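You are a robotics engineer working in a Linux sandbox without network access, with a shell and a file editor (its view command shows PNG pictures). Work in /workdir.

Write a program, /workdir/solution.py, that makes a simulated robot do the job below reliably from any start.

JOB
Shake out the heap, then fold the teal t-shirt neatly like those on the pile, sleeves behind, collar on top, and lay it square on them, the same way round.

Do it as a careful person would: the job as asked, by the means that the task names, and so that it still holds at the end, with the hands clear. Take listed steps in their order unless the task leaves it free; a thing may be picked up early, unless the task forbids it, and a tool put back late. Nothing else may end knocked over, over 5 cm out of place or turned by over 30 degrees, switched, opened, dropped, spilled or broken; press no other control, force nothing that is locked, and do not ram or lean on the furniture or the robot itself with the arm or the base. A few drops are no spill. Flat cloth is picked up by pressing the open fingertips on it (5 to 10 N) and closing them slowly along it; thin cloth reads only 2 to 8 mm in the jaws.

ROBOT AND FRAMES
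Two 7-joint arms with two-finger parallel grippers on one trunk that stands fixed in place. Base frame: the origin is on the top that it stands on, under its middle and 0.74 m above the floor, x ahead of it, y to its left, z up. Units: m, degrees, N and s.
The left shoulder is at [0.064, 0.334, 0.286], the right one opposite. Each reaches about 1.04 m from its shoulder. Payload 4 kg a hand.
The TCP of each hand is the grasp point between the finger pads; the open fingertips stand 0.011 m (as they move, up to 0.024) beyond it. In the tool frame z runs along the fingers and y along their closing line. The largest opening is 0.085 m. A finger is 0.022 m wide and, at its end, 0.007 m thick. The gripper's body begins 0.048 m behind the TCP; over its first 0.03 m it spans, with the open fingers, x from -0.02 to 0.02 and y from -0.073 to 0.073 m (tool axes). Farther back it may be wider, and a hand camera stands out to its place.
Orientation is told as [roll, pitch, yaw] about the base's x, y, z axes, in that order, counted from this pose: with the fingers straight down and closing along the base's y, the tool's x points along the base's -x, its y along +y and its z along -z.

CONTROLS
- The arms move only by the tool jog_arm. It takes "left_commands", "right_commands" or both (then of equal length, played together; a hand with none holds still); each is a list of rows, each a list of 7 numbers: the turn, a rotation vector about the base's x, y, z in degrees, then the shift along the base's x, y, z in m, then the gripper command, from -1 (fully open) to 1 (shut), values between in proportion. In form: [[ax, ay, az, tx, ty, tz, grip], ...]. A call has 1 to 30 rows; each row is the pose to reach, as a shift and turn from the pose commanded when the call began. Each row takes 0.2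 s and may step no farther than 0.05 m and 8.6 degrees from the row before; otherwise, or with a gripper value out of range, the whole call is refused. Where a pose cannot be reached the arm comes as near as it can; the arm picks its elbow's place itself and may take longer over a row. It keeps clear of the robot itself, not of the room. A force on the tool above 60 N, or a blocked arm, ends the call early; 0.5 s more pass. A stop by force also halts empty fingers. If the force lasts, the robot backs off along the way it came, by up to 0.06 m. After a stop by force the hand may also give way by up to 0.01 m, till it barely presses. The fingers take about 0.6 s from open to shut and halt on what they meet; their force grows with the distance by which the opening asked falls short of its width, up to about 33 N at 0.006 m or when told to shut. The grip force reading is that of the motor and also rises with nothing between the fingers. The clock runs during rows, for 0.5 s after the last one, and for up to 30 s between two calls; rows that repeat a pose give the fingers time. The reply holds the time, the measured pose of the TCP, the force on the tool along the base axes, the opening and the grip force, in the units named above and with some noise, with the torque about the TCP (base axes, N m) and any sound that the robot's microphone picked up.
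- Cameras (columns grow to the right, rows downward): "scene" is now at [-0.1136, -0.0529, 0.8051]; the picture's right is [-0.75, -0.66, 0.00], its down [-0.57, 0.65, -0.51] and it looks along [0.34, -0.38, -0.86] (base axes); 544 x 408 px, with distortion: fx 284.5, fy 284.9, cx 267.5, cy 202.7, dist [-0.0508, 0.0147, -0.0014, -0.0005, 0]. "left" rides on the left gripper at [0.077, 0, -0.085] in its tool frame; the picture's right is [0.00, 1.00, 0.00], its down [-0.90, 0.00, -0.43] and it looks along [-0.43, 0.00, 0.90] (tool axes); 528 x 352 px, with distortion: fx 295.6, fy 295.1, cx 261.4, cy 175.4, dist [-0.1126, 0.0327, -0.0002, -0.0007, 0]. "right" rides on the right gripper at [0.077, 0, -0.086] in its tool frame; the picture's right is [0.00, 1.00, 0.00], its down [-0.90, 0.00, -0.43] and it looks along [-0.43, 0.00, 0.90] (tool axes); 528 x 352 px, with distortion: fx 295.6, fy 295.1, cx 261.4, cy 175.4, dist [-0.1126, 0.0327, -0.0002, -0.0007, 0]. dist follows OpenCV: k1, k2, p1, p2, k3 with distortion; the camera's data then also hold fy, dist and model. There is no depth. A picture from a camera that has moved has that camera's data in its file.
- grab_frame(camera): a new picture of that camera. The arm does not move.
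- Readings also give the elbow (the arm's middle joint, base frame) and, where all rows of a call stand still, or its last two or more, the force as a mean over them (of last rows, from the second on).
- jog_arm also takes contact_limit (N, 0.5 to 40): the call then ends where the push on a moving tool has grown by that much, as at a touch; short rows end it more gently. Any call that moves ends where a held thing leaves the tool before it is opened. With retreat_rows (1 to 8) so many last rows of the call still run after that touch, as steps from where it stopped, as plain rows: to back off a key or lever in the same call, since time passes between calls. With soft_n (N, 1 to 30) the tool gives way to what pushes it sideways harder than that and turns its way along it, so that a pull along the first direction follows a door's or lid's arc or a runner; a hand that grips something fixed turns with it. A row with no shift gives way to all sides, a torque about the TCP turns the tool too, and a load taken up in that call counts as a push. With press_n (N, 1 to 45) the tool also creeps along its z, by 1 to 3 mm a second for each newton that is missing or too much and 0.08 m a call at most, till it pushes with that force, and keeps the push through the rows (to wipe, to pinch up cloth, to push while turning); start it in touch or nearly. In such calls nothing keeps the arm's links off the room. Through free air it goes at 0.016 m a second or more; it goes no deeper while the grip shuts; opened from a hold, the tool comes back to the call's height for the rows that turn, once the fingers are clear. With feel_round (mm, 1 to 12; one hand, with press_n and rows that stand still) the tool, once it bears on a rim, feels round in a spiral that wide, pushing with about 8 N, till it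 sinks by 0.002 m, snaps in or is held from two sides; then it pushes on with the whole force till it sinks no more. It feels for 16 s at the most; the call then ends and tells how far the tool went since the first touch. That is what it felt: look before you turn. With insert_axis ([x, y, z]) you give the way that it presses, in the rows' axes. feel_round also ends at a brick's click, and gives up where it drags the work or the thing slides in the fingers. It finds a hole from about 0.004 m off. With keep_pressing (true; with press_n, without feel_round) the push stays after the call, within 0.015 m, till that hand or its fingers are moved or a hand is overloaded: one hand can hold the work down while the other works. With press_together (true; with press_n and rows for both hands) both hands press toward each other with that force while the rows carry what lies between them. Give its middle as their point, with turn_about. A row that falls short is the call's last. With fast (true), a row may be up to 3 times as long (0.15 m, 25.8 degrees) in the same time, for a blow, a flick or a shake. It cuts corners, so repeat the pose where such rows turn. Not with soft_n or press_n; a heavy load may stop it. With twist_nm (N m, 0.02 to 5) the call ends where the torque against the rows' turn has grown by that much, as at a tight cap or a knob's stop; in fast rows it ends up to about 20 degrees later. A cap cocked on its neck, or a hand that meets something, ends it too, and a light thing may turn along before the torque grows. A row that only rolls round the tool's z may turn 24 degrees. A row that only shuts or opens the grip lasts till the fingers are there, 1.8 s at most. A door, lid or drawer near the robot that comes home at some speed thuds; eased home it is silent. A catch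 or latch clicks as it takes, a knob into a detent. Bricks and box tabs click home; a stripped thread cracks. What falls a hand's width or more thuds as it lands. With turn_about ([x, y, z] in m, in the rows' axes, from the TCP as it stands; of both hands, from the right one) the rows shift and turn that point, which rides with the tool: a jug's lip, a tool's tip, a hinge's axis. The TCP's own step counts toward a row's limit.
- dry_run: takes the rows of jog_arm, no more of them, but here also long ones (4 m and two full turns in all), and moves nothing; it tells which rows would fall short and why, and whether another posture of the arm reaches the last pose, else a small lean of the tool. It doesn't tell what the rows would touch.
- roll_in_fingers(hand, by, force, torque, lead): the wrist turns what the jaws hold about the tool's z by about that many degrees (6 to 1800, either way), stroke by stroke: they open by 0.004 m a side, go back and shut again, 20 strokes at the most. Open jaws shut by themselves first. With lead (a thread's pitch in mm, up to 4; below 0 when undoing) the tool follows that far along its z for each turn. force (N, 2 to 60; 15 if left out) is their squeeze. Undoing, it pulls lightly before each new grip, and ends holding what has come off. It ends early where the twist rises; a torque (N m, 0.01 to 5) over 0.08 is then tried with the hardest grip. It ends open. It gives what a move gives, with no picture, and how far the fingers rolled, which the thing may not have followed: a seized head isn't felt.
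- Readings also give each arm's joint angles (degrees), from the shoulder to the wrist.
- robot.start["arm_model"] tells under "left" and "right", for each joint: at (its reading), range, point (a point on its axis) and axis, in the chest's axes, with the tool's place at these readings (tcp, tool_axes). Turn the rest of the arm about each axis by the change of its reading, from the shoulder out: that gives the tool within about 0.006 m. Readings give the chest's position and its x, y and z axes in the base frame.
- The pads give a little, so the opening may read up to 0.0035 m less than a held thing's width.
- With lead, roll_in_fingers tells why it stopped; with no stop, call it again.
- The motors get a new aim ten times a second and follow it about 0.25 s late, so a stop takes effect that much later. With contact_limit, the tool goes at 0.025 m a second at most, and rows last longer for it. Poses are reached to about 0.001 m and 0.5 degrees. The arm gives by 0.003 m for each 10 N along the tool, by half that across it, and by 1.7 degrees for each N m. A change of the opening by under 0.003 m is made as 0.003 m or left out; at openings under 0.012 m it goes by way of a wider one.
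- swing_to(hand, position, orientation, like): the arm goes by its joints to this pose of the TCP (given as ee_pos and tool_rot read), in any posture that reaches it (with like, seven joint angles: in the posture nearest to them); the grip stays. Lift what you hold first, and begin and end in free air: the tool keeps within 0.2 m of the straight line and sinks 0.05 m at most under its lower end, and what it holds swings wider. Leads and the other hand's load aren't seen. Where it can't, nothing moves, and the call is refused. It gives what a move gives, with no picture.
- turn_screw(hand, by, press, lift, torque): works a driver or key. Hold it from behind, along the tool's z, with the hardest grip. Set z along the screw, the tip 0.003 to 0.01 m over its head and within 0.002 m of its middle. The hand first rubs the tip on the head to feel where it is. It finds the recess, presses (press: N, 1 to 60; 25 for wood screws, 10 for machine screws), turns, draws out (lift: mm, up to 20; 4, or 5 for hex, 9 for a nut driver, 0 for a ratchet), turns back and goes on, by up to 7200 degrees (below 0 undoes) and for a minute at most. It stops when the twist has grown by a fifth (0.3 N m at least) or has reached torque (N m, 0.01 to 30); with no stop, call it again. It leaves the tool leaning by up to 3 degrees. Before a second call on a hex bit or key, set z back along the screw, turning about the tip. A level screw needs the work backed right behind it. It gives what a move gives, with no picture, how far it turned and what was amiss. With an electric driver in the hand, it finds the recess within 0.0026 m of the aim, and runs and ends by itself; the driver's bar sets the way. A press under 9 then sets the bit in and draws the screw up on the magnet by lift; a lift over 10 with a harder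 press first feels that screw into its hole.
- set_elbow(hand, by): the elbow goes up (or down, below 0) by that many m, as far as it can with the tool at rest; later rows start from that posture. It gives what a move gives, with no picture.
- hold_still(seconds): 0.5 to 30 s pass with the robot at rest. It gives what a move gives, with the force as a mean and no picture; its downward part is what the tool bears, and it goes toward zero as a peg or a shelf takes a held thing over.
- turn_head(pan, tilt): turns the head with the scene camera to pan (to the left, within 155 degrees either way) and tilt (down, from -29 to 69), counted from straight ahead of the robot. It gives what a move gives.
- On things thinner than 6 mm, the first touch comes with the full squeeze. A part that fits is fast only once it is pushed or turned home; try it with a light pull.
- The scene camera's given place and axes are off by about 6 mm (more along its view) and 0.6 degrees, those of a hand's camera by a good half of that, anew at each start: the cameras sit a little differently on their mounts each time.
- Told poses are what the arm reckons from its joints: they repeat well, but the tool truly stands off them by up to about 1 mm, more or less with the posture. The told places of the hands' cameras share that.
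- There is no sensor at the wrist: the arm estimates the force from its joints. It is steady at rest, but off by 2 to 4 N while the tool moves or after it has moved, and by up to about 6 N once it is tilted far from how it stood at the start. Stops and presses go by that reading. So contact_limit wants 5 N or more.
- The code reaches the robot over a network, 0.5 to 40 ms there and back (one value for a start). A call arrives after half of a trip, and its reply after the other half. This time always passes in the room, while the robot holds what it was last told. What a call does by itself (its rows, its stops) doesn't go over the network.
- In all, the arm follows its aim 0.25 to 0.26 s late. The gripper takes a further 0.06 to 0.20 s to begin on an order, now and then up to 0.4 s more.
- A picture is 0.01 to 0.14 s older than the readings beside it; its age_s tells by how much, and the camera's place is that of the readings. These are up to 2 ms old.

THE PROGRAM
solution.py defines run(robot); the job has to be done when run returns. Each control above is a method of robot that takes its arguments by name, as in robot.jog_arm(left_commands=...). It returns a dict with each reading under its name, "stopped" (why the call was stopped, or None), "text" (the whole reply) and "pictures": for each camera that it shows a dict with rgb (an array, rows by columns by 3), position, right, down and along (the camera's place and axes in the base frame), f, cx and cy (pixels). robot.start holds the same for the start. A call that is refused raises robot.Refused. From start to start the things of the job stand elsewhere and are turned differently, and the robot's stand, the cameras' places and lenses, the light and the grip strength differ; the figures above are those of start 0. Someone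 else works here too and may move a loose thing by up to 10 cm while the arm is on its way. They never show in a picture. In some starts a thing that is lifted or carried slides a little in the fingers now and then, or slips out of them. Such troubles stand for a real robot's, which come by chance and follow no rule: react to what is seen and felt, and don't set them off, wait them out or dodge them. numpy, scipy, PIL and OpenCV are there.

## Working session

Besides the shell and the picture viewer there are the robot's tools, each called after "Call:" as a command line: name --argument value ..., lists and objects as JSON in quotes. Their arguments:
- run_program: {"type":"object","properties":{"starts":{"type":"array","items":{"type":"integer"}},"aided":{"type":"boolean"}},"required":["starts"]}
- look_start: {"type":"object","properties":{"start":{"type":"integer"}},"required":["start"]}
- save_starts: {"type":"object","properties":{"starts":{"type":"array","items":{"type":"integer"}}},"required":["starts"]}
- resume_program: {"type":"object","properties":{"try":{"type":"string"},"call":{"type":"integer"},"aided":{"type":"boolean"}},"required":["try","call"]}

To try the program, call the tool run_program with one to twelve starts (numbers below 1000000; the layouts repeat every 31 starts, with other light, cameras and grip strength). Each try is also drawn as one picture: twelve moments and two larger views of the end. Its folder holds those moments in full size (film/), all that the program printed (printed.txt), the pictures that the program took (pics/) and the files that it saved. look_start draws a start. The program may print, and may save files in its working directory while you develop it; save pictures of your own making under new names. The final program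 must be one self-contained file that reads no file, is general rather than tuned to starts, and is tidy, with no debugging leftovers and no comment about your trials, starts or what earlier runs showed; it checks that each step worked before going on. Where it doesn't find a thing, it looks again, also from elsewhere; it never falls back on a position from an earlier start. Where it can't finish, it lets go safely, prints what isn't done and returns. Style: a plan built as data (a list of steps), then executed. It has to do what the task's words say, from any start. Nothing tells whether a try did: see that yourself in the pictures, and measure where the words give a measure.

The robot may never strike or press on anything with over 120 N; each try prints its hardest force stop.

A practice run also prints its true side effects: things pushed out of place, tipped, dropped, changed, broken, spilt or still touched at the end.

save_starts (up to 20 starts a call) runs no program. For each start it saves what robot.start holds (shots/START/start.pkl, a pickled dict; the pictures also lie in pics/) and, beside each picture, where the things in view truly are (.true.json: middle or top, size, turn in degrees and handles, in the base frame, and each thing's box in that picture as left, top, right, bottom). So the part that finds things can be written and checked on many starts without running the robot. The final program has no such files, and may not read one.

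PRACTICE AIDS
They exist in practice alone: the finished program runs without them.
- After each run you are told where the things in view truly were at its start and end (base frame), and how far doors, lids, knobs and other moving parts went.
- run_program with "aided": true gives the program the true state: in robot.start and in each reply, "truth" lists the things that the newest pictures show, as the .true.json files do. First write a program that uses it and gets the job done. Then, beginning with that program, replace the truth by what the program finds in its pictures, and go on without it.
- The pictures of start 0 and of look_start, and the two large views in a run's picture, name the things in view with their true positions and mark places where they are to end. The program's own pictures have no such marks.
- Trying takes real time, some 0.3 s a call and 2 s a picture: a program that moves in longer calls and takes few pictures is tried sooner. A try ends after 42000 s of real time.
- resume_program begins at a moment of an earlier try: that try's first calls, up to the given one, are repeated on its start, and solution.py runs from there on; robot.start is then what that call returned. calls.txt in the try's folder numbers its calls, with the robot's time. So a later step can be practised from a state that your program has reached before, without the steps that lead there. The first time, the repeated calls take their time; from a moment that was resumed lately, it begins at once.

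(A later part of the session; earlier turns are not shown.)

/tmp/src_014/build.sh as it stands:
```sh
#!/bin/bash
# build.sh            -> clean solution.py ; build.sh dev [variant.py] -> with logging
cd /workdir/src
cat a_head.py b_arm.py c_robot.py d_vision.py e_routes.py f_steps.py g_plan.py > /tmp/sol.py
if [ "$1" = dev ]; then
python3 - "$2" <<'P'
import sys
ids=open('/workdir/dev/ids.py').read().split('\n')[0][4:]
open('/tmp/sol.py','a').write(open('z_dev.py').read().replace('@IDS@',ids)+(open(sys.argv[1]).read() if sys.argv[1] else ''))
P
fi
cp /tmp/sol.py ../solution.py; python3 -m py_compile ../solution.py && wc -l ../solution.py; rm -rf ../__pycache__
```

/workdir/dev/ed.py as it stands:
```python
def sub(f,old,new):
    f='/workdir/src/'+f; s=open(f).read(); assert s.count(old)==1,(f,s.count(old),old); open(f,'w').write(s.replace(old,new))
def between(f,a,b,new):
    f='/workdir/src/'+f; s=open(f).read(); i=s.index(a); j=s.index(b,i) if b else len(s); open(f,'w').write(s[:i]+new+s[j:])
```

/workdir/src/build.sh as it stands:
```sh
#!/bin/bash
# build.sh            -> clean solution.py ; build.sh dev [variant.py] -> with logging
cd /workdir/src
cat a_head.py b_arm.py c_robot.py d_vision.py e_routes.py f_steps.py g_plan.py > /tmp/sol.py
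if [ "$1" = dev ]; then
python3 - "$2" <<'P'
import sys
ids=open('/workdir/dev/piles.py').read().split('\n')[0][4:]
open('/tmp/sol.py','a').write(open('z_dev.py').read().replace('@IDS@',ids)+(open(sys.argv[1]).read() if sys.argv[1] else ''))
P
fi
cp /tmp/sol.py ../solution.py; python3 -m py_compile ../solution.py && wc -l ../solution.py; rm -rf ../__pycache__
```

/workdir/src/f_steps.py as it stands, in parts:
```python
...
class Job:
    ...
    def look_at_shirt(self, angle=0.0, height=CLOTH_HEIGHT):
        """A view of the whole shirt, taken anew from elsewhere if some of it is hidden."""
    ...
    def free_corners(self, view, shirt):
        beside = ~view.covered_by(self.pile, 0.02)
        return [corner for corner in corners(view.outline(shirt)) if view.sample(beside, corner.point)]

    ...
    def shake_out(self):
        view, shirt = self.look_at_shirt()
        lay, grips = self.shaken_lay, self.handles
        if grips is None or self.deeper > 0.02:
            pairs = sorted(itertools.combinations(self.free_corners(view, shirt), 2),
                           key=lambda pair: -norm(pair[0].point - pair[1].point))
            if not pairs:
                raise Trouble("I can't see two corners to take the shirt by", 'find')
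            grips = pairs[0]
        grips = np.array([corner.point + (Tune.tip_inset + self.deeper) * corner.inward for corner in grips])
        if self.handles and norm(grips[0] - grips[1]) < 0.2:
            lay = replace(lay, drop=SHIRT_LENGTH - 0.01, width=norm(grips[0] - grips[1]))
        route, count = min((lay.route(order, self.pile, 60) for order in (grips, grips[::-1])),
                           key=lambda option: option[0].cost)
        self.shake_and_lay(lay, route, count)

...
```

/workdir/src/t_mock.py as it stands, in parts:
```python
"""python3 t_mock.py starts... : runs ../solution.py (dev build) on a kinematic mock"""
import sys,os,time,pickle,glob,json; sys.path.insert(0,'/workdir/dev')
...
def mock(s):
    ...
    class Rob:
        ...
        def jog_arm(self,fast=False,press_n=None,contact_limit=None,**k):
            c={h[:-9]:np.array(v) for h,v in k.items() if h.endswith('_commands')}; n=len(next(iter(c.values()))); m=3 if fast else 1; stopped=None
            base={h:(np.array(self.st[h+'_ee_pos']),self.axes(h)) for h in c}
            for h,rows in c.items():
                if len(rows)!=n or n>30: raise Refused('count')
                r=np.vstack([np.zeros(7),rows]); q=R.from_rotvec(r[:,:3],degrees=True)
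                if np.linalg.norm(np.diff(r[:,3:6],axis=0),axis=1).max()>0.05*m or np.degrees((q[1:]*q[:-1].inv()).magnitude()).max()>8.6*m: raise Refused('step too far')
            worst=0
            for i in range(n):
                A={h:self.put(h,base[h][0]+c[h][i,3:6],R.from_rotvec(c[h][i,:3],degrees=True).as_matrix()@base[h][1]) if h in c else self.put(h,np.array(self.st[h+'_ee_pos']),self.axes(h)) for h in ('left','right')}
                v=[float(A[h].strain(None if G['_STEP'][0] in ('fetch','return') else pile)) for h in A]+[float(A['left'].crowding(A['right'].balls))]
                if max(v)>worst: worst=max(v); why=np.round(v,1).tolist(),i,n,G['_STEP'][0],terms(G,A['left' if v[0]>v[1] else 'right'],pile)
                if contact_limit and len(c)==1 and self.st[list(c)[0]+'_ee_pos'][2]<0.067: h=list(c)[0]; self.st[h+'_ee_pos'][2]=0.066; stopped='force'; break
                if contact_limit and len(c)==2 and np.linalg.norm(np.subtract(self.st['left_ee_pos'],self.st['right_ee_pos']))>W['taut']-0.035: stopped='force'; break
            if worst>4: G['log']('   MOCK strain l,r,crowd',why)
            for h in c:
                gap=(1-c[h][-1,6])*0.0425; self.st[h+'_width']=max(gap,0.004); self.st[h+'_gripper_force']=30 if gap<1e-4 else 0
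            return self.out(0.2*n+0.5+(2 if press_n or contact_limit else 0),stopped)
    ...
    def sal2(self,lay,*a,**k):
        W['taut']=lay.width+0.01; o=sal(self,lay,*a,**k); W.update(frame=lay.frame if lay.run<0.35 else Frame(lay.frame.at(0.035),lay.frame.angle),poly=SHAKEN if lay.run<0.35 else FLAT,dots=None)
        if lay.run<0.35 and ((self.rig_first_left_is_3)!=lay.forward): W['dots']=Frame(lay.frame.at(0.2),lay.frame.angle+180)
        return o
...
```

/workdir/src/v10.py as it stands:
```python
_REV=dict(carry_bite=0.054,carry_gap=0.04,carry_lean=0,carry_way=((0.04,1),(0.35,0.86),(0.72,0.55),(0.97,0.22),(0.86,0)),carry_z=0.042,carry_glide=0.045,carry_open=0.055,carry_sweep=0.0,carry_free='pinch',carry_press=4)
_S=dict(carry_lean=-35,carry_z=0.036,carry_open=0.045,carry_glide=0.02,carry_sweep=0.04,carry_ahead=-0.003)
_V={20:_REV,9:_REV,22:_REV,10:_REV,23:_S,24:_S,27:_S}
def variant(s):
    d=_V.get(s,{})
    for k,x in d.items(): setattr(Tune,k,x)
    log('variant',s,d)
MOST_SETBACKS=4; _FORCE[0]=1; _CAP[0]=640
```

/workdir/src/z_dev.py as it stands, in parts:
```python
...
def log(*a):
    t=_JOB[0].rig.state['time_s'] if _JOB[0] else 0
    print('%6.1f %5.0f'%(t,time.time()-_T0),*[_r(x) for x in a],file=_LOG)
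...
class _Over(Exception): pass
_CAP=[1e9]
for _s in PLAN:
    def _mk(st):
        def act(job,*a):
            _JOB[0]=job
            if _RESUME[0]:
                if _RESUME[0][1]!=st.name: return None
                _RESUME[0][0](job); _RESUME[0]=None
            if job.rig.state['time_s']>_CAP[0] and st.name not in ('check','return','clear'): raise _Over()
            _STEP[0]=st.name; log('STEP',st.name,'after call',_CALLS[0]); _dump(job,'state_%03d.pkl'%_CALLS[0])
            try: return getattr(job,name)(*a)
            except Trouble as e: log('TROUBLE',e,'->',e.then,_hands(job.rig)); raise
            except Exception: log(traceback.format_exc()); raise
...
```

```bash
cd /workdir/src; head -c 1500 ../dev/piles.py; echo; cat ../dev/carry.py; cat ../dev/last.py
```

```text
IDS={0: [0.241, -0.564], 1: [0.359, -0.109], 2: [0.382, -0.15], 3: [0.32, -0.06], 4: [0.4, -0.13], 5: [0.596, -0.239], 6: [0.395, -0.071], 7: [0.476, -0.238], 8: [0.472, -0.235], 9: [0.451, -0.222], 10: [0.454, -0.237], 11: [0.322, -0.145], 12: [0.519, -0.213], 13: [0.578, -0.238], 14: [0.476, 0.387], 15: [0.26, -0.516], 16: [0.372, -0.097], 17: [0.503, -0.241], 18: [0.385, -0.098], 19: [0.223, -0.47], 20: [0.424, -0.227], 21: [0.397, -0.119], 22: [0.459, -0.221], 23: [0.478, -0.233], 24: [0.483, -0.236], 25: [0.485, -0.232], 26: [0.349, -0.104], 27: [0.538, -0.21], 28: [0.286, -0.557], 29: [0.217, -0.526], 30: [0.332, -0.432]}

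"""carry.py RUNprefix... : hem, pinch and result in the folded box's / pile's frame"""
import sys,glob,re,json,numpy as np
def fr(o,a):
    c,s=np.cos(np.radians(a)),np.sin(np.radians(a)); return lambda p:np.round(1000*np.array([(np.array(p)[...,:2]-o)@[c,s],(np.array(p)[...,:2]-o)@[-s,c]]).T).astype(int).tolist()
def box(l):
    m=re.search(r'(\[.*?\]) (\S+) (\S+) (\S+)',l); return np.array(json.loads(m[1])),float(m[2]),float(m[3]),float(m[4])
def tr(l):
    m=re.search(r'own (\[\[.*?\]\]) neck (\[.*?\]) top (\S+) open (\S+)(?: corners (.*))?',l); return json.loads(m[1]),json.loads(m[2]),float(m[3]),m[4],json.loads(m[5]) if m[5] else None
for a in sys.argv[1:]:
  for d in sorted(glob.glob(f'/workdir/runs/{a}*')):
    T=open(d+'/log.txt').read()
    if 'RESULT' not in T: continue
    head,tail=T.rsplit('STEP check',1)
    po,pa,pl,pw=box([l for l in head.split('\n') if '   pile ' in l][-1][20:]); P=fr(po,pa)
    print('==',d[-12:])
    st=head.rsplit('STEP stack',1)[1] if 'STEP stack' in head else ''
    if 'pinched' in st:
        pre=head.rsplit('STEP stack',1)[0].split('\n'); o,an,L,W=box([l for l in pre if '   box ' in l][-1][20:]); F=fr(o,an)
        t=[l for l in pre if 'truth own' in l]
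        g=[json.loads(x) for x in re.findall(r'at (\[.*?\])',st)]
        print('  box',L,W,'pinch',F(g),re.findall(r'w(0\.\d+) g(\d+)',[l for l in st.split('\n') if 'pinched' in l][-1]),'REGRIP'*('regrip' in st))
        if t: own,neck,top,op,cs=tr(t[-1]); print('  before hem',F(own[:2]),'neck',F(neck),'corners',F(cs),'top',top)
    t=[l for l in tail.split('\n') if 'truth own' in l]
    if t: own,neck,top,op,cs=tr(t[0]); print('  after  hem',P(own[:2]),'neck',P(neck),'corners',P(cs),'top',round(top-0.042,3),op)
    print('  ',re.sub(r'np.float\d\d|[()]','',re.sub(r'(\.\d{3})\d+',r'\1',re.search('RESULT.*',tail)[0])))
"""last.py RUN starts... n=2 : the last n top views of each start, in a grid"""
import sys,glob,cv2,numpy as np
opts=dict(a.split('=') for a in sys.argv[1:] if '=' in a); args=[a for a in sys.argv[1:] if '=' not in a]
n=int(opts.get('n',2)); size=int(opts.get('size',200)); crop=int(opts.get('crop',100)); cols=int(opts.get('cols',8))
ims=[]
for a in args:
  for d in sorted(glob.glob(f'/workdir/runs/{a}*')):
    fs=sorted(glob.glob(d+'/v*.png'))
    if 'only' in opts: fs=[f for f in fs if any(k in f.split('/')[-1] for k in opts['only'].split(','))]
    fs=fs[-n:]
    for f in fs:
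        im=cv2.imread(f); im=cv2.resize(im[crop:-crop,crop:-crop],(size,size),interpolation=cv2.INTER_AREA if size<im.shape[0]-2*crop else cv2.INTER_CUBIC)
        cv2.putText(im,d.split('/')[-1].replace('start','')+':'+f.split('/')[-1][1:-4],(2,12),0,0.42,(0,0,255),1); ims.append(im)
    ims+=[np.zeros((size,size,3),np.uint8)]*(n-len(fs))
ims+=[np.zeros((size,size,3),np.uint8)]*(-len(ims)%cols)
cv2.imwrite('/workdir/pics/v.png',np.vstack([np.hstack(ims[i:i+cols]) for i in range(0,len(ims),cols)]))
```

```bash
cd /workdir/src; PYTHONPATH=../dev python3 - <<'E'
from ed import *
sub('f_steps.py','''        view, shirt = self.look_at_shirt()
        lay, grips = self.shaken_lay, self.handles
        if grips is None or self.deeper > 0.02:
            pairs = sorted(itertools.combinations(self.free_corners(view, shirt), 2),''','''        lay, grips = self.shaken_lay, self.handles
        if grips is None or self.deeper > 0.02:
            pairs = sorted(itertools.combinations(self.free_corners(*self.look_at_shirt()), 2),''')
sub('t_mock.py',"max(gap,0.004)","max(gap,0.006)")
sub('v10.py',"carry_press=4)","carry_press=4,push_cost=200)")
sub('v10.py',"22:_REV","8:_REV")
E
./build.sh dev v10.py; time OMP_NUM_THREADS=1 OPENBLAS_NUM_THREADS=1 python3 t_mock.py 20 9 8 10 0 28 23 5 | cut -c1-220
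```

```text
1832 ../solution.py
Giving up, as the cloth lies where the hands cannot get at it. Not done: lay it square on the pile; see that it lies square on the pile; leave the pile where it stood; take the hands away
Giving up, as the shirt has been moved. Not done: shake out the heap; have the pile where it stood; lay the shirt out face down; see that it lies flat; fold one side and its sleeve onto the back; fold the other side onto
Giving up, as I can't make out a folded shirt. Not done: find the heap and the pile; shake out the heap; have the pile where it stood; lay the shirt out face down; see that it lies flat; fold one side and its sleeve onto
Giving up, as the shirt has been moved. Not done: shake out the heap; have the pile where it stood; lay the shirt out face down; see that it lies flat; fold one side and its sleeve onto the back; fold the other side onto
Giving up, as the shirt has been moved. Not done: shake out the heap; have the pile where it stood; lay the shirt out face down; see that it lies flat; fold one side and its sleeve onto the back; fold the other side onto
20 t 618.7 routes 0.0 1.6 8.1 0.7 0.2 10.9 38.2 24.1 28.1 0.8 0.8 0.8 
      MOCK strain l,r,crowd ([0.0, 0.0, 10.6], 3, 6, 'stack', 'span 0.48 bend 55 twist 12 rad 0.44 body 0.055 own 0.329 low 0.203') 
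     OUBLE forced -> shake l w0.0550 g0 z0.270 F[0.0, 0.0, 0.0] r w0.0850 g0 z0.395 F[0.0, 0.0, 0.0] 
     OUBLE the shirt has been moved -> find l w0.0850 g0 z0.170 F[0.0, 0.0, 0.0] r w0.0850 g0 z0.170 F[0.0, 0.0, 0.0] 
     OUBLE the shirt has been moved -> find l w0.0850 g0 z0.170 F[0.0, 0.0, 0.0] r w0.0850 g0 z0.170 F[0.0, 0.0, 0.0] 
     OUBLE the shirt has been moved -> find l w0.0850 g0 z0.170 F[0.0, 0.0, 0.0] r w0.0850 g0 z0.170 F[0.0, 0.0, 0.0] 
     OUBLE the shirt has been moved -> find l w0.0850 g0 z0.170 F[0.0, 0.0, 0.0] r w0.0850 g0 z0.170 F[0.0, 0.0, 0.0]
9 t 283.8 routes 0.0 7.5 10.0 0.6 0.4 8.4 86.3 86.4 89.9 89.9 89.9 
     OUBLE the cloth lies where the hands cannot get at it -> None l w0.0850 g0 z0.335 F[0.0, 0.0, 0.0] r w0.0850 g0 z0.395 F[0.0, 0.0, 0.0] 
     OUBLE the cloth lies where the hands cannot get at it -> None l w0.0850 g0 z0.335 F[0.0, 0.0, 0.0] r w0.0850 g0 z0.395 F[0.0, 0.0, 0.0] 
     OUBLE the cloth lies where the hands cannot get at it -> None l w0.0850 g0 z0.335 F[0.0, 0.0, 0.0] r w0.0850 g0 z0.395 F[0.0, 0.0, 0.0] 
     OUBLE the cloth lies where the hands cannot get at it -> None l w0.0850 g0 z0.335 F[0.0, 0.0, 0.0] r w0.0850 g0 z0.395 F[0.0, 0.0, 0.0] 
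     OUBLE the cloth lies where the hands cannot get at it -> None l w0.0850 g0 z0.335 F[0.0, 0.0, 0.0] r w0.0850 g0 z0.395 F[0.0, 0.0, 0.0]
8 t 556.1 routes 0.0 1.4 7.5 0.0 0.4 10.5 18.7 21.4 51.8 0.9 1.2 1.2 
     OUBLE forced -> shake l w0.0550 g0 z0.270 F[0.0, 0.0, 0.0] r w0.0850 g0 z0.395 F[0.0, 0.0, 0.0] 
     OUBLE the shirt has been moved -> find l w0.0850 g0 z0.170 F[0.0, 0.0, 0.0] r w0.0850 g0 z0.170 F[0.0, 0.0, 0.0] 
     OUBLE the shirt has been moved -> find l w0.0850 g0 z0.170 F[0.0, 0.0, 0.0] r w0.0850 g0 z0.170 F[0.0, 0.0, 0.0] 
     OUBLE the shirt has been moved -> find l w0.0850 g0 z0.170 F[0.0, 0.0, 0.0] r w0.0850 g0 z0.170 F[0.0, 0.0, 0.0] 
     OUBLE the shirt has been moved -> find l w0.0850 g0 z0.170 F[0.0, 0.0, 0.0] r w0.0850 g0 z0.170 F[0.0, 0.0, 0.0]
10 t 456.5 routes 0.0 1.3 8.0 0.6 0.8 6.9 19.1 21.1 70.6 0.0 1.1 
     OUBLE forced -> shake l w0.0550 g0 z0.270 F[0.0, 0.0, 0.0] r w0.0850 g0 z0.395 F[0.0, 0.0, 0.0] 
      MOCK strain l,r,crowd ([0.0, 0.0, 5.2], 14, 24, 'spread', 'span 0.66 bend 42 twist -40 rad 0.64 body 0.042 own 0.605 low 0.232') 
     OUBLE the shirt has been moved -> find l w0.0220 g0 z0.270 F[0.0, 0.0, 0.0] r w0.0850 g0 z0.170 F[0.0, 0.0, 0.0] 
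     OUBLE I can't make out a folded shirt -> find l w0.0850 g0 z0.271 F[0.0, 0.0, 0.0] r w0.0850 g0 z0.270 F[0.0, 0.0, 0.0] 
     OUBLE I can't make out a folded shirt -> find l w0.0850 g0 z0.271 F[0.0, 0.0, 0.0] r w0.0850 g0 z0.270 F[0.0, 0.0, 0.0] 
     OUBLE I can't make out a folded shirt -> find l w0.0850 g0 z0.271 F[0.0, 0.0, 0.0] r w0.0850 g0 z0.270 F[0.0, 0.0, 0.0]
0 t 649.7 routes 0.0 10.6 11.6 1.0 0.8 8.1 0.0 20.0 14.1 0.0 11.9 1.6 12.0 1.6 12.0 
     OUBLE forced -> shake l w0.0300 g0 z0.270 F[0.0, 0.0, 0.0] r w0.0850 g0 z0.395 F[0.0, 0.0, 0.0] 
      MOCK strain l,r,crowd ([0.0, 19.5, 0.0], 13, 28, 'room', 'span 0.49 bend 56 twist 34 rad 0.49 body 0.045 own 0.346 low 0.040') 
     OUBLE the shirt has been moved -> find l w0.0850 g0 z0.170 F[0.0, 0.0, 0.0] r w0.0850 g0 z0.170 F[0.0, 0.0, 0.0] 
     OUBLE the shirt has been moved -> find l w0.0850 g0 z0.170 F[0.0, 0.0, 0.0] r w0.0300 g0 z0.170 F[0.0, 0.0, 0.0] 
     OUBLE the shirt has been moved -> find l w0.0850 g0 z0.170 F[0.0, 0.0, 0.0] r w0.0300 g0 z0.170 F[0.0, 0.0, 0.0]
28 t 687.8 routes 0.0 12.4 2.6 0.6 0.2 7.3 0.0 37.3 11.8 0.2 2.7 1.0 2.7 1.0 1.0 
     OUBLE forced -> shake l w0.0300 g0 z0.270 F[0.0, 0.0, 0.0] r w0.0850 g0 z0.395 F[0.0, 0.0, 0.0] 
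      MOCK strain l,r,crowd ([0.0, 19.5, 0.0], 13, 16, 'room', 'span 0.54 bend 62 twist 33 rad 0.54 body 0.042 own 0.391 low 0.040') 
      MOCK strain l,r,crowd ([0.0, 19.5, 0.0], 0, 16, 'room', 'span 0.50 bend 56 twist 37 rad 0.50 body 0.044 own 0.353 low 0.040') 
     OUBLE the shirt has been moved -> find l w0.0850 g0 z0.170 F[0.0, 0.0, 0.0] r w0.0850 g0 z0.170 F[0.0, 0.0, 0.0] 
     OUBLE the shirt has been moved -> find l w0.0850 g0 z0.170 F[0.0, 0.0, 0.0] r w0.0850 g0 z0.170 F[0.0, 0.0, 0.0] 
     OUBLE the shirt has been moved -> find l w0.0850 g0 z0.170 F[0.0, 0.0, 0.0] r w0.0850 g0 z0.170 F[0.0, 0.0, 0.0] 
     OUBLE the shirt has been moved -> find l w0.0850 g0 z0.170 F[0.0, 0.0, 0.0] r w0.0850 g0 z0.170 F[0.0, 0.0, 0.0]
23 t 645.6 routes 0.0 1.9 7.4 0.3 0.9 8.6 11.0 18.7 5.9 11.6 2.4 5.9 11.6 2.4 
     OUBLE forced -> shake l w0.0450 g0 z0.270 F[0.0, 0.0, 0.0] r w0.0850 g0 z0.395 F[0.0, 0.0, 0.0] 
     OUBLE the shirt has been moved -> find l w0.0850 g0 z0.170 F[0.0, 0.0, 0.0] r w0.0850 g0 z0.168 F[0.0, 0.0, 0.0] 
     OUBLE the shirt has been moved -> find l w0.0850 g0 z0.170 F[0.0, 0.0, 0.0] r w0.0850 g0 z0.168 F[0.0, 0.0, 0.0]
5 t 666.8 routes 0.0 2.5 8.2 0.6 0.9 6.7 14.6 16.9 3.7 0.7 0.9 3.7 0.7 0.9 
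     OUBLE forced -> shake l w0.0300 g0 z0.270 F[0.0, 0.0, 0.0] r w0.0850 g0 z0.395 F[0.0, 0.0, 0.0] 
     OUBLE the shirt has been moved -> find l w0.0850 g0 z0.170 F[0.0, 0.0, 0.0] r w0.0850 g0 z0.170 F[0.0, 0.0, 0.0] 
     OUBLE the shirt has been moved -> find l w0.0850 g0 z0.170 F[0.0, 0.0, 0.0] r w0.0850 g0 z0.170 F[0.0, 0.0, 0.0]
real	8m49.252s
user	14m40.748s
sys	1m4.951s
```

```bash
cd /workdir/src; PYTHONPATH=../dev python3 - <<'E'
from ed import *
sub('t_mock.py',"FLAT,dots=None)","FLAT,dots=None,z=0.008)")
sub('z_dev.py',"            _STEP[0]=st.name; log(","            if _END[0]==st.name and _END[1]: raise _Over()\n            if st.name=='check': _END[1]=True\n            _STEP[0]=st.name; log(")
sub('z_dev.py',"_CAP=[1e9]","_CAP=[1e9]; _END=[None,False]")
open('v10.py','w').write('''_REV=dict(carry_bite=0.054,carry_gap=0.04,carry_lean=0,carry_way=((0.04,1),(0.35,0.86),(0.72,0.55),(0.97,0.22),(0.86,0)),carry_z=0.042,carry_glide=0.045,carry_open=0.055,carry_sweep=0.0,carry_free='pinch',carry_press=4,push_cost=200)
_S=dict(carry_lean=-35,carry_z=0.036,carry_open=0.045,carry_glide=0.02,carry_sweep=0.04,carry_ahead=-0.003)
_V={10:_REV,23:_S,24:_S}
def variant(s):
    d=_V.get(s,{})
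    for k,x in d.items(): setattr(Tune,k,x)
    log('variant',s,d)
MOST_SETBACKS=4; _FORCE[0]=1; _CAP[0]=520; _END[0]='left side'
''')
E
./build.sh dev v10.py; time OMP_NUM_THREADS=1 OPENBLAS_NUM_THREADS=1 python3 t_mock.py 14 30 11 20 28 24 | cut -c1-220
```

```text
1834 ../solution.py
14 t 395.0 routes 0.0 8.8 5.8 3.1 3.2 5.9 12.0 28.9 3.7 
     OUBLE forced -> shake l w0.0850 g0 z0.395 F[0.0, 0.0, 0.0] r w0.0300 g0 z0.270 F[0.0, 0.0, 0.0]
30 t 396.3 routes 0.0 12.1 4.2 0.5 1.0 9.9 31.3 23.2 4.2 
      MOCK strain l,r,crowd ([5.7, 0.0, 0.0], 3, 5, 'half', 'span 0.26 bend 32 twist 55 rad 0.25 body 0.054 own 0.120 low 0.080') 
     OUBLE forced -> shake l w0.0300 g0 z0.270 F[0.0, 0.0, 0.0] r w0.0850 g0 z0.395 F[0.0, 0.0, 0.0]
11 t 346.9 routes 0.0 11.0 27.4 0.2 0.0 16.7 14.7 27.4 
     OUBLE forced -> shake l w0.0850 g0 z0.395 F[0.0, 0.0, 0.0] r w0.0220 g0 z0.270 F[0.0, 0.0, 0.0]
20 t 381.3 routes 0.0 2.9 8.2 0.7 0.2 10.9 14.1 24.0 8.8 
     OUBLE forced -> shake l w0.0300 g0 z0.270 F[0.0, 0.0, 0.0] r w0.0850 g0 z0.395 F[0.0, 0.0, 0.0]
28 t 440.1 routes 0.0 12.4 2.6 0.6 0.2 7.3 0.0 37.3 11.8 0.2 2.6 
     OUBLE forced -> shake l w0.0300 g0 z0.270 F[0.0, 0.0, 0.0] r w0.0850 g0 z0.395 F[0.0, 0.0, 0.0] 
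      MOCK strain l,r,crowd ([0.0, 19.5, 0.0], 13, 16, 'room', 'span 0.54 bend 62 twist 33 rad 0.54 body 0.042 own 0.391 low 0.040') 
      MOCK strain l,r,crowd ([0.0, 19.5, 0.0], 0, 16, 'room', 'span 0.50 bend 56 twist 37 rad 0.50 body 0.044 own 0.353 low 0.040')
24 t 392.8 routes 0.0 2.2 8.1 0.6 0.4 8.7 11.8 26.3 6.2 
     OUBLE forced -> shake l w0.0450 g0 z0.270 F[0.0, 0.0, 0.0] r w0.0850 g0 z0.395 F[0.0, 0.0, 0.0]
real	2m5.280s
user	3m46.881s
sys	0m6.893s
```

Call:
run_program --starts '[191,199,203,206,186,214,200,216,197,196,209,210]' --aided true

```text
start 191: the program ran to its end; ended at 487 s after 192 calls; force stops 0; side effects: none; picture: runs/022_start191/film.png
truly, at the start (base frame, m): teal t-shirt middle [0.587, 0.054, 0.031], its own corners (two of the hem, then the upper outer ends) [[0.573, 0.13, 0.001], [0.589, 0.059, 0.002], [0.491, -0.006, 0.001], [0.657, 0.114, 0.001]], the middle of its top edge [0.571, -0.033, 0.005], 21% lying open; folded teal t-shirt middle [0.596, -0.239, 0.031], turned 180.0 degrees; folded teal t-shirt middle [0.586, -0.238, 0.01], turned 177.0 degrees
truly, at the end (base frame, m): teal t-shirt middle [0.418, 0.029, 0.01], its own corners (two of the hem, then the upper outer ends) [[0.435, 0.265, 0.002], [0.277, 0.121, 0.002], [0.385, -0.195, 0.002], [0.37, 0.046, 0.002]], the middle of its top edge [0.563, -0.098, 0.002], 61% lying open
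Giving up, as the hem doesn't lie out straight. Not done: lay the shirt out face down; see that it lies flat; fold one side and its sleeve onto the back; fold the other side onto the back; tuck in what sticks out; fold it in half, collar on top; have the pile within reach of both hands; see that it has the pile's size; lay it square on the pile; see that it lies square on the pile; leave the pile where it stood; take the hands away

start 199: the program ran to its end; ended at 525 s after 206 calls; force stops 0; side effects: none; picture: runs/022_start199/film.png
truly, at the start (base frame, m): teal t-shirt middle [0.509, 0.074, 0.031], its own corners (two of the hem, then the upper outer ends) [[0.5, 0.151, 0.001], [0.511, 0.079, 0.002], [0.409, 0.02, 0.001], [0.583, 0.13, 0.001]], the middle of its top edge [0.488, -0.012, 0.005], 20% lying open; folded teal t-shirt middle [0.578, -0.238, 0.031], turned -179.0 degrees; folded teal t-shirt middle [0.569, -0.237, 0.01], turned 178.0 degrees
truly, at the end (base frame, m): teal t-shirt middle [0.333, 0.086, 0.009], its own corners (two of the hem, then the upper outer ends) [[0.345, -0.152, 0.002], [0.2, -0.019, 0.002], [0.167, 0.193, 0.015], [0.561, 0.071, 0.013]], the middle of its top edge [0.385, 0.24, 0.018], 76% lying open; folded teal t-shirt middle [0.578, -0.238, 0.031], turned -179.0 degrees; folded teal t-shirt middle [0.569, -0.237, 0.01], turned 178.0 degrees

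start 203: the program ran to its end; ended at 530 s after 194 calls; force stops 0; side effects: none; picture: runs/022_start203/film.png
truly, at the start (base frame, m): teal t-shirt middle [0.523, 0.077, 0.031], its own corners (two of the hem, then the upper outer ends) [[0.525, 0.155, 0.001], [0.526, 0.082, 0.002], [0.416, 0.038, 0.001], [0.604, 0.122, 0.001]], the middle of its top edge [0.489, -0.004, 0.005], 20% lying open; folded teal t-shirt middle [0.503, -0.241, 0.031], turned 176.0 degrees; folded teal t-shirt middle [0.49, -0.239, 0.01], turned 173.0 degrees
truly, at the end (base frame, m): teal t-shirt middle [0.431, 0.139, 0.005], its own corners (two of the hem, then the upper outer ends) [[0.18, 0.166, 0.002], [0.303, -0.094, 0.009], [0.626, -0.018, 0.012], [0.424, 0.299, 0.006]], the middle of its top edge [0.611, 0.229, 0.002], 88% lying open

start 206: the program ran to its end; ended at 527 s after 189 calls; force stops 0; side effects: none; picture: runs/022_start206/film.png
truly, at the start (base frame, m): teal t-shirt middle [0.489, 0.089, 0.031], its own corners (two of the hem, then the upper outer ends) [[0.467, 0.164, 0.001], [0.491, 0.095, 0.002], [0.4, 0.019, 0.001], [0.553, 0.157, 0.001]], the middle of its top edge [0.482, 0.001, 0.005], 20% lying open; folded teal t-shirt middle [0.424, -0.227, 0.031], turned -171.0 degrees; folded teal t-shirt middle [0.422, -0.229, 0.01], turned -173.0 degrees
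truly, at the end (base frame, m): teal t-shirt middle [0.352, 0.14, 0.006], its own corners (two of the hem, then the upper outer ends) [[0.278, 0.377, 0.019], [0.546, 0.243, 0.022], [0.495, -0.04, 0.011], [0.221, 0.118, 0.004]], the middle of its top edge [0.268, -0.043, 0.002], 85% lying open; folded teal t-shirt middle [0.424, -0.227, 0.031], turned -171.0 degrees; folded teal t-shirt middle [0.422, -0.229, 0.01], turned -173.0 degrees

start 186: the program ran to its end; ended at 561 s after 204 calls; force stops 0; side effects: none; picture: runs/022_start186/film.png
truly, at the start (base frame, m): teal t-shirt middle [0.439, -0.367, 0.031], its own corners (two of the hem, then the upper outer ends) [[0.467, -0.294, 0.001], [0.444, -0.363, 0.002], [0.326, -0.368, 0.001], [0.531, -0.352, 0.001]], the middle of its top edge [0.38, -0.432, 0.005], 21% lying open; folded teal t-shirt middle [0.241, -0.564, 0.031], turned 128.0 degrees; folded teal t-shirt middle [0.233, -0.552, 0.01], turned 125.0 degrees
truly, at the end (base frame, m): teal t-shirt middle [0.346, -0.132, 0.006], its own corners (two of the hem, then the upper outer ends) [[0.159, -0.192, 0.001], [0.236, 0.098, 0.001], [0.488, -0.03, 0.007], [0.376, -0.3, 0.001]], the middle of its top edge [0.514, -0.229, 0.002], 83% lying open; yellow class paint pot middle [-0.023, 0.178, 0.022], turned 135.0 degrees; blue class paint pot middle [-0.065, 0.136, 0.022], turned 135.0 degrees; black class paint pot middle [-0.107, 0.093, 0.022], turned 135.0 degrees; red class paint pot middle [-0.192, 0.008, 0.022], turned 135.0 degrees; folded teal t-shirt middle [0.259, -0.571, 0.031], turned 134.0 degrees; folded teal t-shirt middle [0.248, -0.568, 0.01], turned 133.0 degrees

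start 214: the program ran to its end; ended at 529 s after 199 calls; force stops 0; side effects: none; picture: runs/022_start214/film.png
truly, at the start (base frame, m): teal t-shirt middle [0.52, -0.374, 0.031], its own corners (two of the hem, then the upper outer ends) [[0.541, -0.299, 0.001], [0.524, -0.37, 0.002], [0.407, -0.385, 0.001], [0.61, -0.351, 0.001]], the middle of its top edge [0.467, -0.444, 0.005], 21% lying open; folded teal t-shirt middle [0.286, -0.557, 0.031], turned 138.0 degrees; folded teal t-shirt middle [0.281, -0.553, 0.01], turned 136.0 degrees
truly, at the end (base frame, m): teal t-shirt middle [0.335, -0.092, 0.006], its own corners (two of the hem, then the upper outer ends) [[0.147, -0.196, 0.002], [0.211, 0.085, 0.002], [0.478, 0.057, 0.013], [0.385, -0.252, 0.008]], the middle of its top edge [0.519, -0.144, 0.002], 83% lying open; yellow class paint pot middle [0.048, 0.178, 0.022], turned 135.0 degrees; blue class paint pot middle [0.006, 0.136, 0.022], turned 135.0 degrees; white class paint pot middle [-0.079, 0.051, 0.022], turned 135.0 degrees

start 200: the program ran to its end; ended at 444 s after 159 calls; force stops 0; side effects: none; picture: runs/022_start200/film.png
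truly, at the start (base frame, m): teal t-shirt middle [0.206, 0.43, 0.031], its own corners (two of the hem, then the upper outer ends) [[0.128, 0.426, 0.001], [0.201, 0.433, 0.002], [0.253, 0.327, 0.001], [0.154, 0.507, 0.001]], the middle of its top edge [0.29, 0.403, 0.005], 20% lying open; folded teal t-shirt middle [0.476, 0.386, 0.031], turned -91.0 degrees; folded teal t-shirt middle [0.474, 0.376, 0.01], turned -93.0 degrees; green rinsing cup middle [0.45, -0.285, 0.03], turned -90.0 degrees; red class paint pot middle [0.38, -0.292, 0.022], turned -90.0 degrees; white class paint pot middle [0.32, -0.292, 0.022], turned -90.0 degrees
truly, at the end (base frame, m): teal t-shirt middle [0.338, -0.005, 0.005], its own corners (two of the hem, then the upper outer ends) [[0.608, 0.031, 0.008], [0.475, -0.237, 0.011], [0.198, -0.125, 0.001], [0.322, 0.24, 0.021]], the middle of its top edge [0.152, 0.077, 0.002], 91% lying open; green rinsing cup middle [0.45, -0.285, 0.03], turned -90.0 degrees; red class paint pot middle [0.38, -0.292, 0.022], turned -90.0 degrees; white class paint pot middle [0.32, -0.292, 0.022], turned -90.0 degrees; class tray middle [0.445, -0.462, 0.01], turned -90.0 degrees; black class paint pot middle [0.26, -0.292, 0.022], turned -90.0 degrees; blue class paint pot middle [0.2, -0.292, 0.022], turned -90.0 degrees; yellow class paint pot middle [0.14, -0.292, 0.022], turned -90.0 degrees

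start 216: the program ran to its end; ended at 367 s after 142 calls; force stops 0; side effects: none; picture: runs/022_start216/film.png
truly, at the start (base frame, m): teal t-shirt middle [0.579, -0.302, 0.031], its own corners (two of the hem, then the upper outer ends) [[0.614, -0.233, 0.001], [0.584, -0.299, 0.002], [0.466, -0.292, 0.001], [0.672, -0.296, 0.001]], the middle of its top edge [0.514, -0.361, 0.005], 20% lying open; folded teal t-shirt middle [0.332, -0.432, 0.031], turned 136.0 degrees; folded teal t-shirt middle [0.327, -0.426, 0.01], turned 134.0 degrees
truly, at the end (base frame, m): teal t-shirt middle [0.338, -0.387, 0.063], its own corners (two of the hem, then the upper outer ends) [[0.303, -0.361, 0.043], [0.287, -0.43, 0.055], [0.33, -0.413, 0.073], [0.396, -0.4, 0.062]], the middle of its top edge [0.272, -0.454, 0.043], 23% lying open; folded teal t-shirt middle [0.343, -0.434, 0.031], turned 140.0 degrees; folded teal t-shirt middle [0.337, -0.431, 0.01], turned 137.0 degrees; yellow class paint pot middle [0.119, 0.249, 0.022], turned 135.0 degrees
Giving up, as I can't see the shirt. Not done: shake out the heap; have the pile where it stood; lay the shirt out face down; see that it lies flat; fold one side and its sleeve onto the back; fold the other side onto the back; tuck in what sticks out; fold it in half, collar on top; have the pile within reach of both hands; see that it has the pile's size; lay it square on the pile; see that it lies square on the pile; leave the pile where it stood; take the hands away

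start 197: the program ran to its end; ended at 473 s after 170 calls; force stops 0; side effects: none; picture: runs/022_start197/film.png
truly, at the start (base frame, m): teal t-shirt middle [0.201, 0.138, 0.031], its own corners (two of the hem, then the upper outer ends) [[0.15, 0.197, 0.001], [0.2, 0.144, 0.002], [0.147, 0.038, 0.001], [0.232, 0.225, 0.001]], the middle of its top edge [0.23, 0.055, 0.005], 20% lying open; folded teal t-shirt middle [0.323, -0.145, 0.031], turned -135.0 degrees; folded teal t-shirt middle [0.315, -0.15, 0.01], turned -137.0 degrees
truly, at the end (base frame, m): teal t-shirt middle [0.367, -0.108, 0.043], its own corners (two of the hem, then the upper outer ends) [[0.143, -0.105, 0.002], [0.323, -0.225, 0.074], [0.418, -0.012, 0.02], [0.364, -0.138, 0.082]], the middle of its top edge [0.444, 0.002, 0.006], 33% lying open; folded teal t-shirt middle [0.322, -0.146, 0.031], turned -133.0 degrees; folded teal t-shirt middle [0.315, -0.15, 0.01], turned -137.0 degrees
Giving up, as the left hand caught no cloth. Not done: shake out the heap; have the pile where it stood; lay the shirt out face down; see that it lies flat; fold one side and its sleeve onto the back; fold the other side onto the back; tuck in what sticks out; fold it in half, collar on top; have the pile within reach of both hands; see that it has the pile's size; lay it square on the pile; see that it lies square on the pile; leave the pile where it stood; take the hands away

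start 196: the program ran to its end; ended at 527 s after 194 calls; force stops 0; side effects: none; picture: runs/022_start196/film.png
truly, at the start (base frame, m): teal t-shirt middle [0.426, 0.065, 0.031], its own corners (two of the hem, then the upper outer ends) [[0.404, 0.14, 0.001], [0.428, 0.071, 0.002], [0.337, -0.005, 0.001], [0.49, 0.133, 0.001]], the middle of its top edge [0.419, -0.023, 0.005], 20% lying open; folded teal t-shirt middle [0.454, -0.237, 0.031], turned -179.0 degrees; folded teal t-shirt middle [0.445, -0.236, 0.01], turned 179.0 degrees
truly, at the end (base frame, m): teal t-shirt middle [0.365, 0.075, 0.006], its own corners (two of the hem, then the upper outer ends) [[0.264, -0.108, 0.002], [0.139, 0.157, 0.002], [0.385, 0.29, 0.01], [0.496, -0.057, 0.006]], the middle of its top edge [0.551, 0.129, 0.002], 85% lying open

start 209: the program ran to its end; ended at 484 s after 180 calls; force stops 0; side effects: none; picture: runs/022_start209/film.png
truly, at the start (base frame, m): teal t-shirt middle [0.414, 0.092, 0.031], its own corners (two of the hem, then the upper outer ends) [[0.377, 0.161, 0.001], [0.414, 0.098, 0.002], [0.341, 0.005, 0.001], [0.462, 0.171, 0.001]], the middle of its top edge [0.425, 0.004, 0.005], 20% lying open; folded teal t-shirt middle [0.478, -0.233, 0.031], turned 174.0 degrees; folded teal t-shirt middle [0.464, -0.231, 0.01], turned 172.0 degrees
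truly, at the end (base frame, m): teal t-shirt middle [0.342, 0.109, 0.005], its own corners (two of the hem, then the upper outer ends) [[0.462, 0.285, 0.007], [0.581, -0.005, 0.017], [0.277, -0.142, 0.002], [0.205, 0.285, 0.002]], the middle of its top edge [0.144, 0.079, 0.002], 88% lying open; folded teal t-shirt middle [0.477, -0.234, 0.031], turned 174.0 degrees; folded teal t-shirt middle [0.464, -0.231, 0.01], turned 172.0 degrees

start 210: the program ran to its end; ended at 500 s after 181 calls; force stops 0; side effects: none; picture: runs/022_start210/film.png
truly, at the start (base frame, m): teal t-shirt middle [0.56, 0.091, 0.031], its own corners (two of the hem, then the upper outer ends) [[0.58, 0.167, 0.001], [0.565, 0.096, 0.002], [0.448, 0.077, 0.001], [0.65, 0.117, 0.001]], the middle of its top edge [0.51, 0.019, 0.005], 20% lying open; folded teal t-shirt middle [0.483, -0.236, 0.031], turned -174.0 degrees; folded teal t-shirt middle [0.478, -0.238, 0.01], turned -176.0 degrees
truly, at the end (base frame, m): teal t-shirt middle [0.367, 0.129, 0.005], its own corners (two of the hem, then the upper outer ends) [[0.264, -0.103, 0.002], [0.128, 0.152, 0.004], [0.383, 0.324, 0.001], [0.524, 0.025, 0.001]], the middle of its top edge [0.541, 0.219, 0.002], 89% lying open
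```

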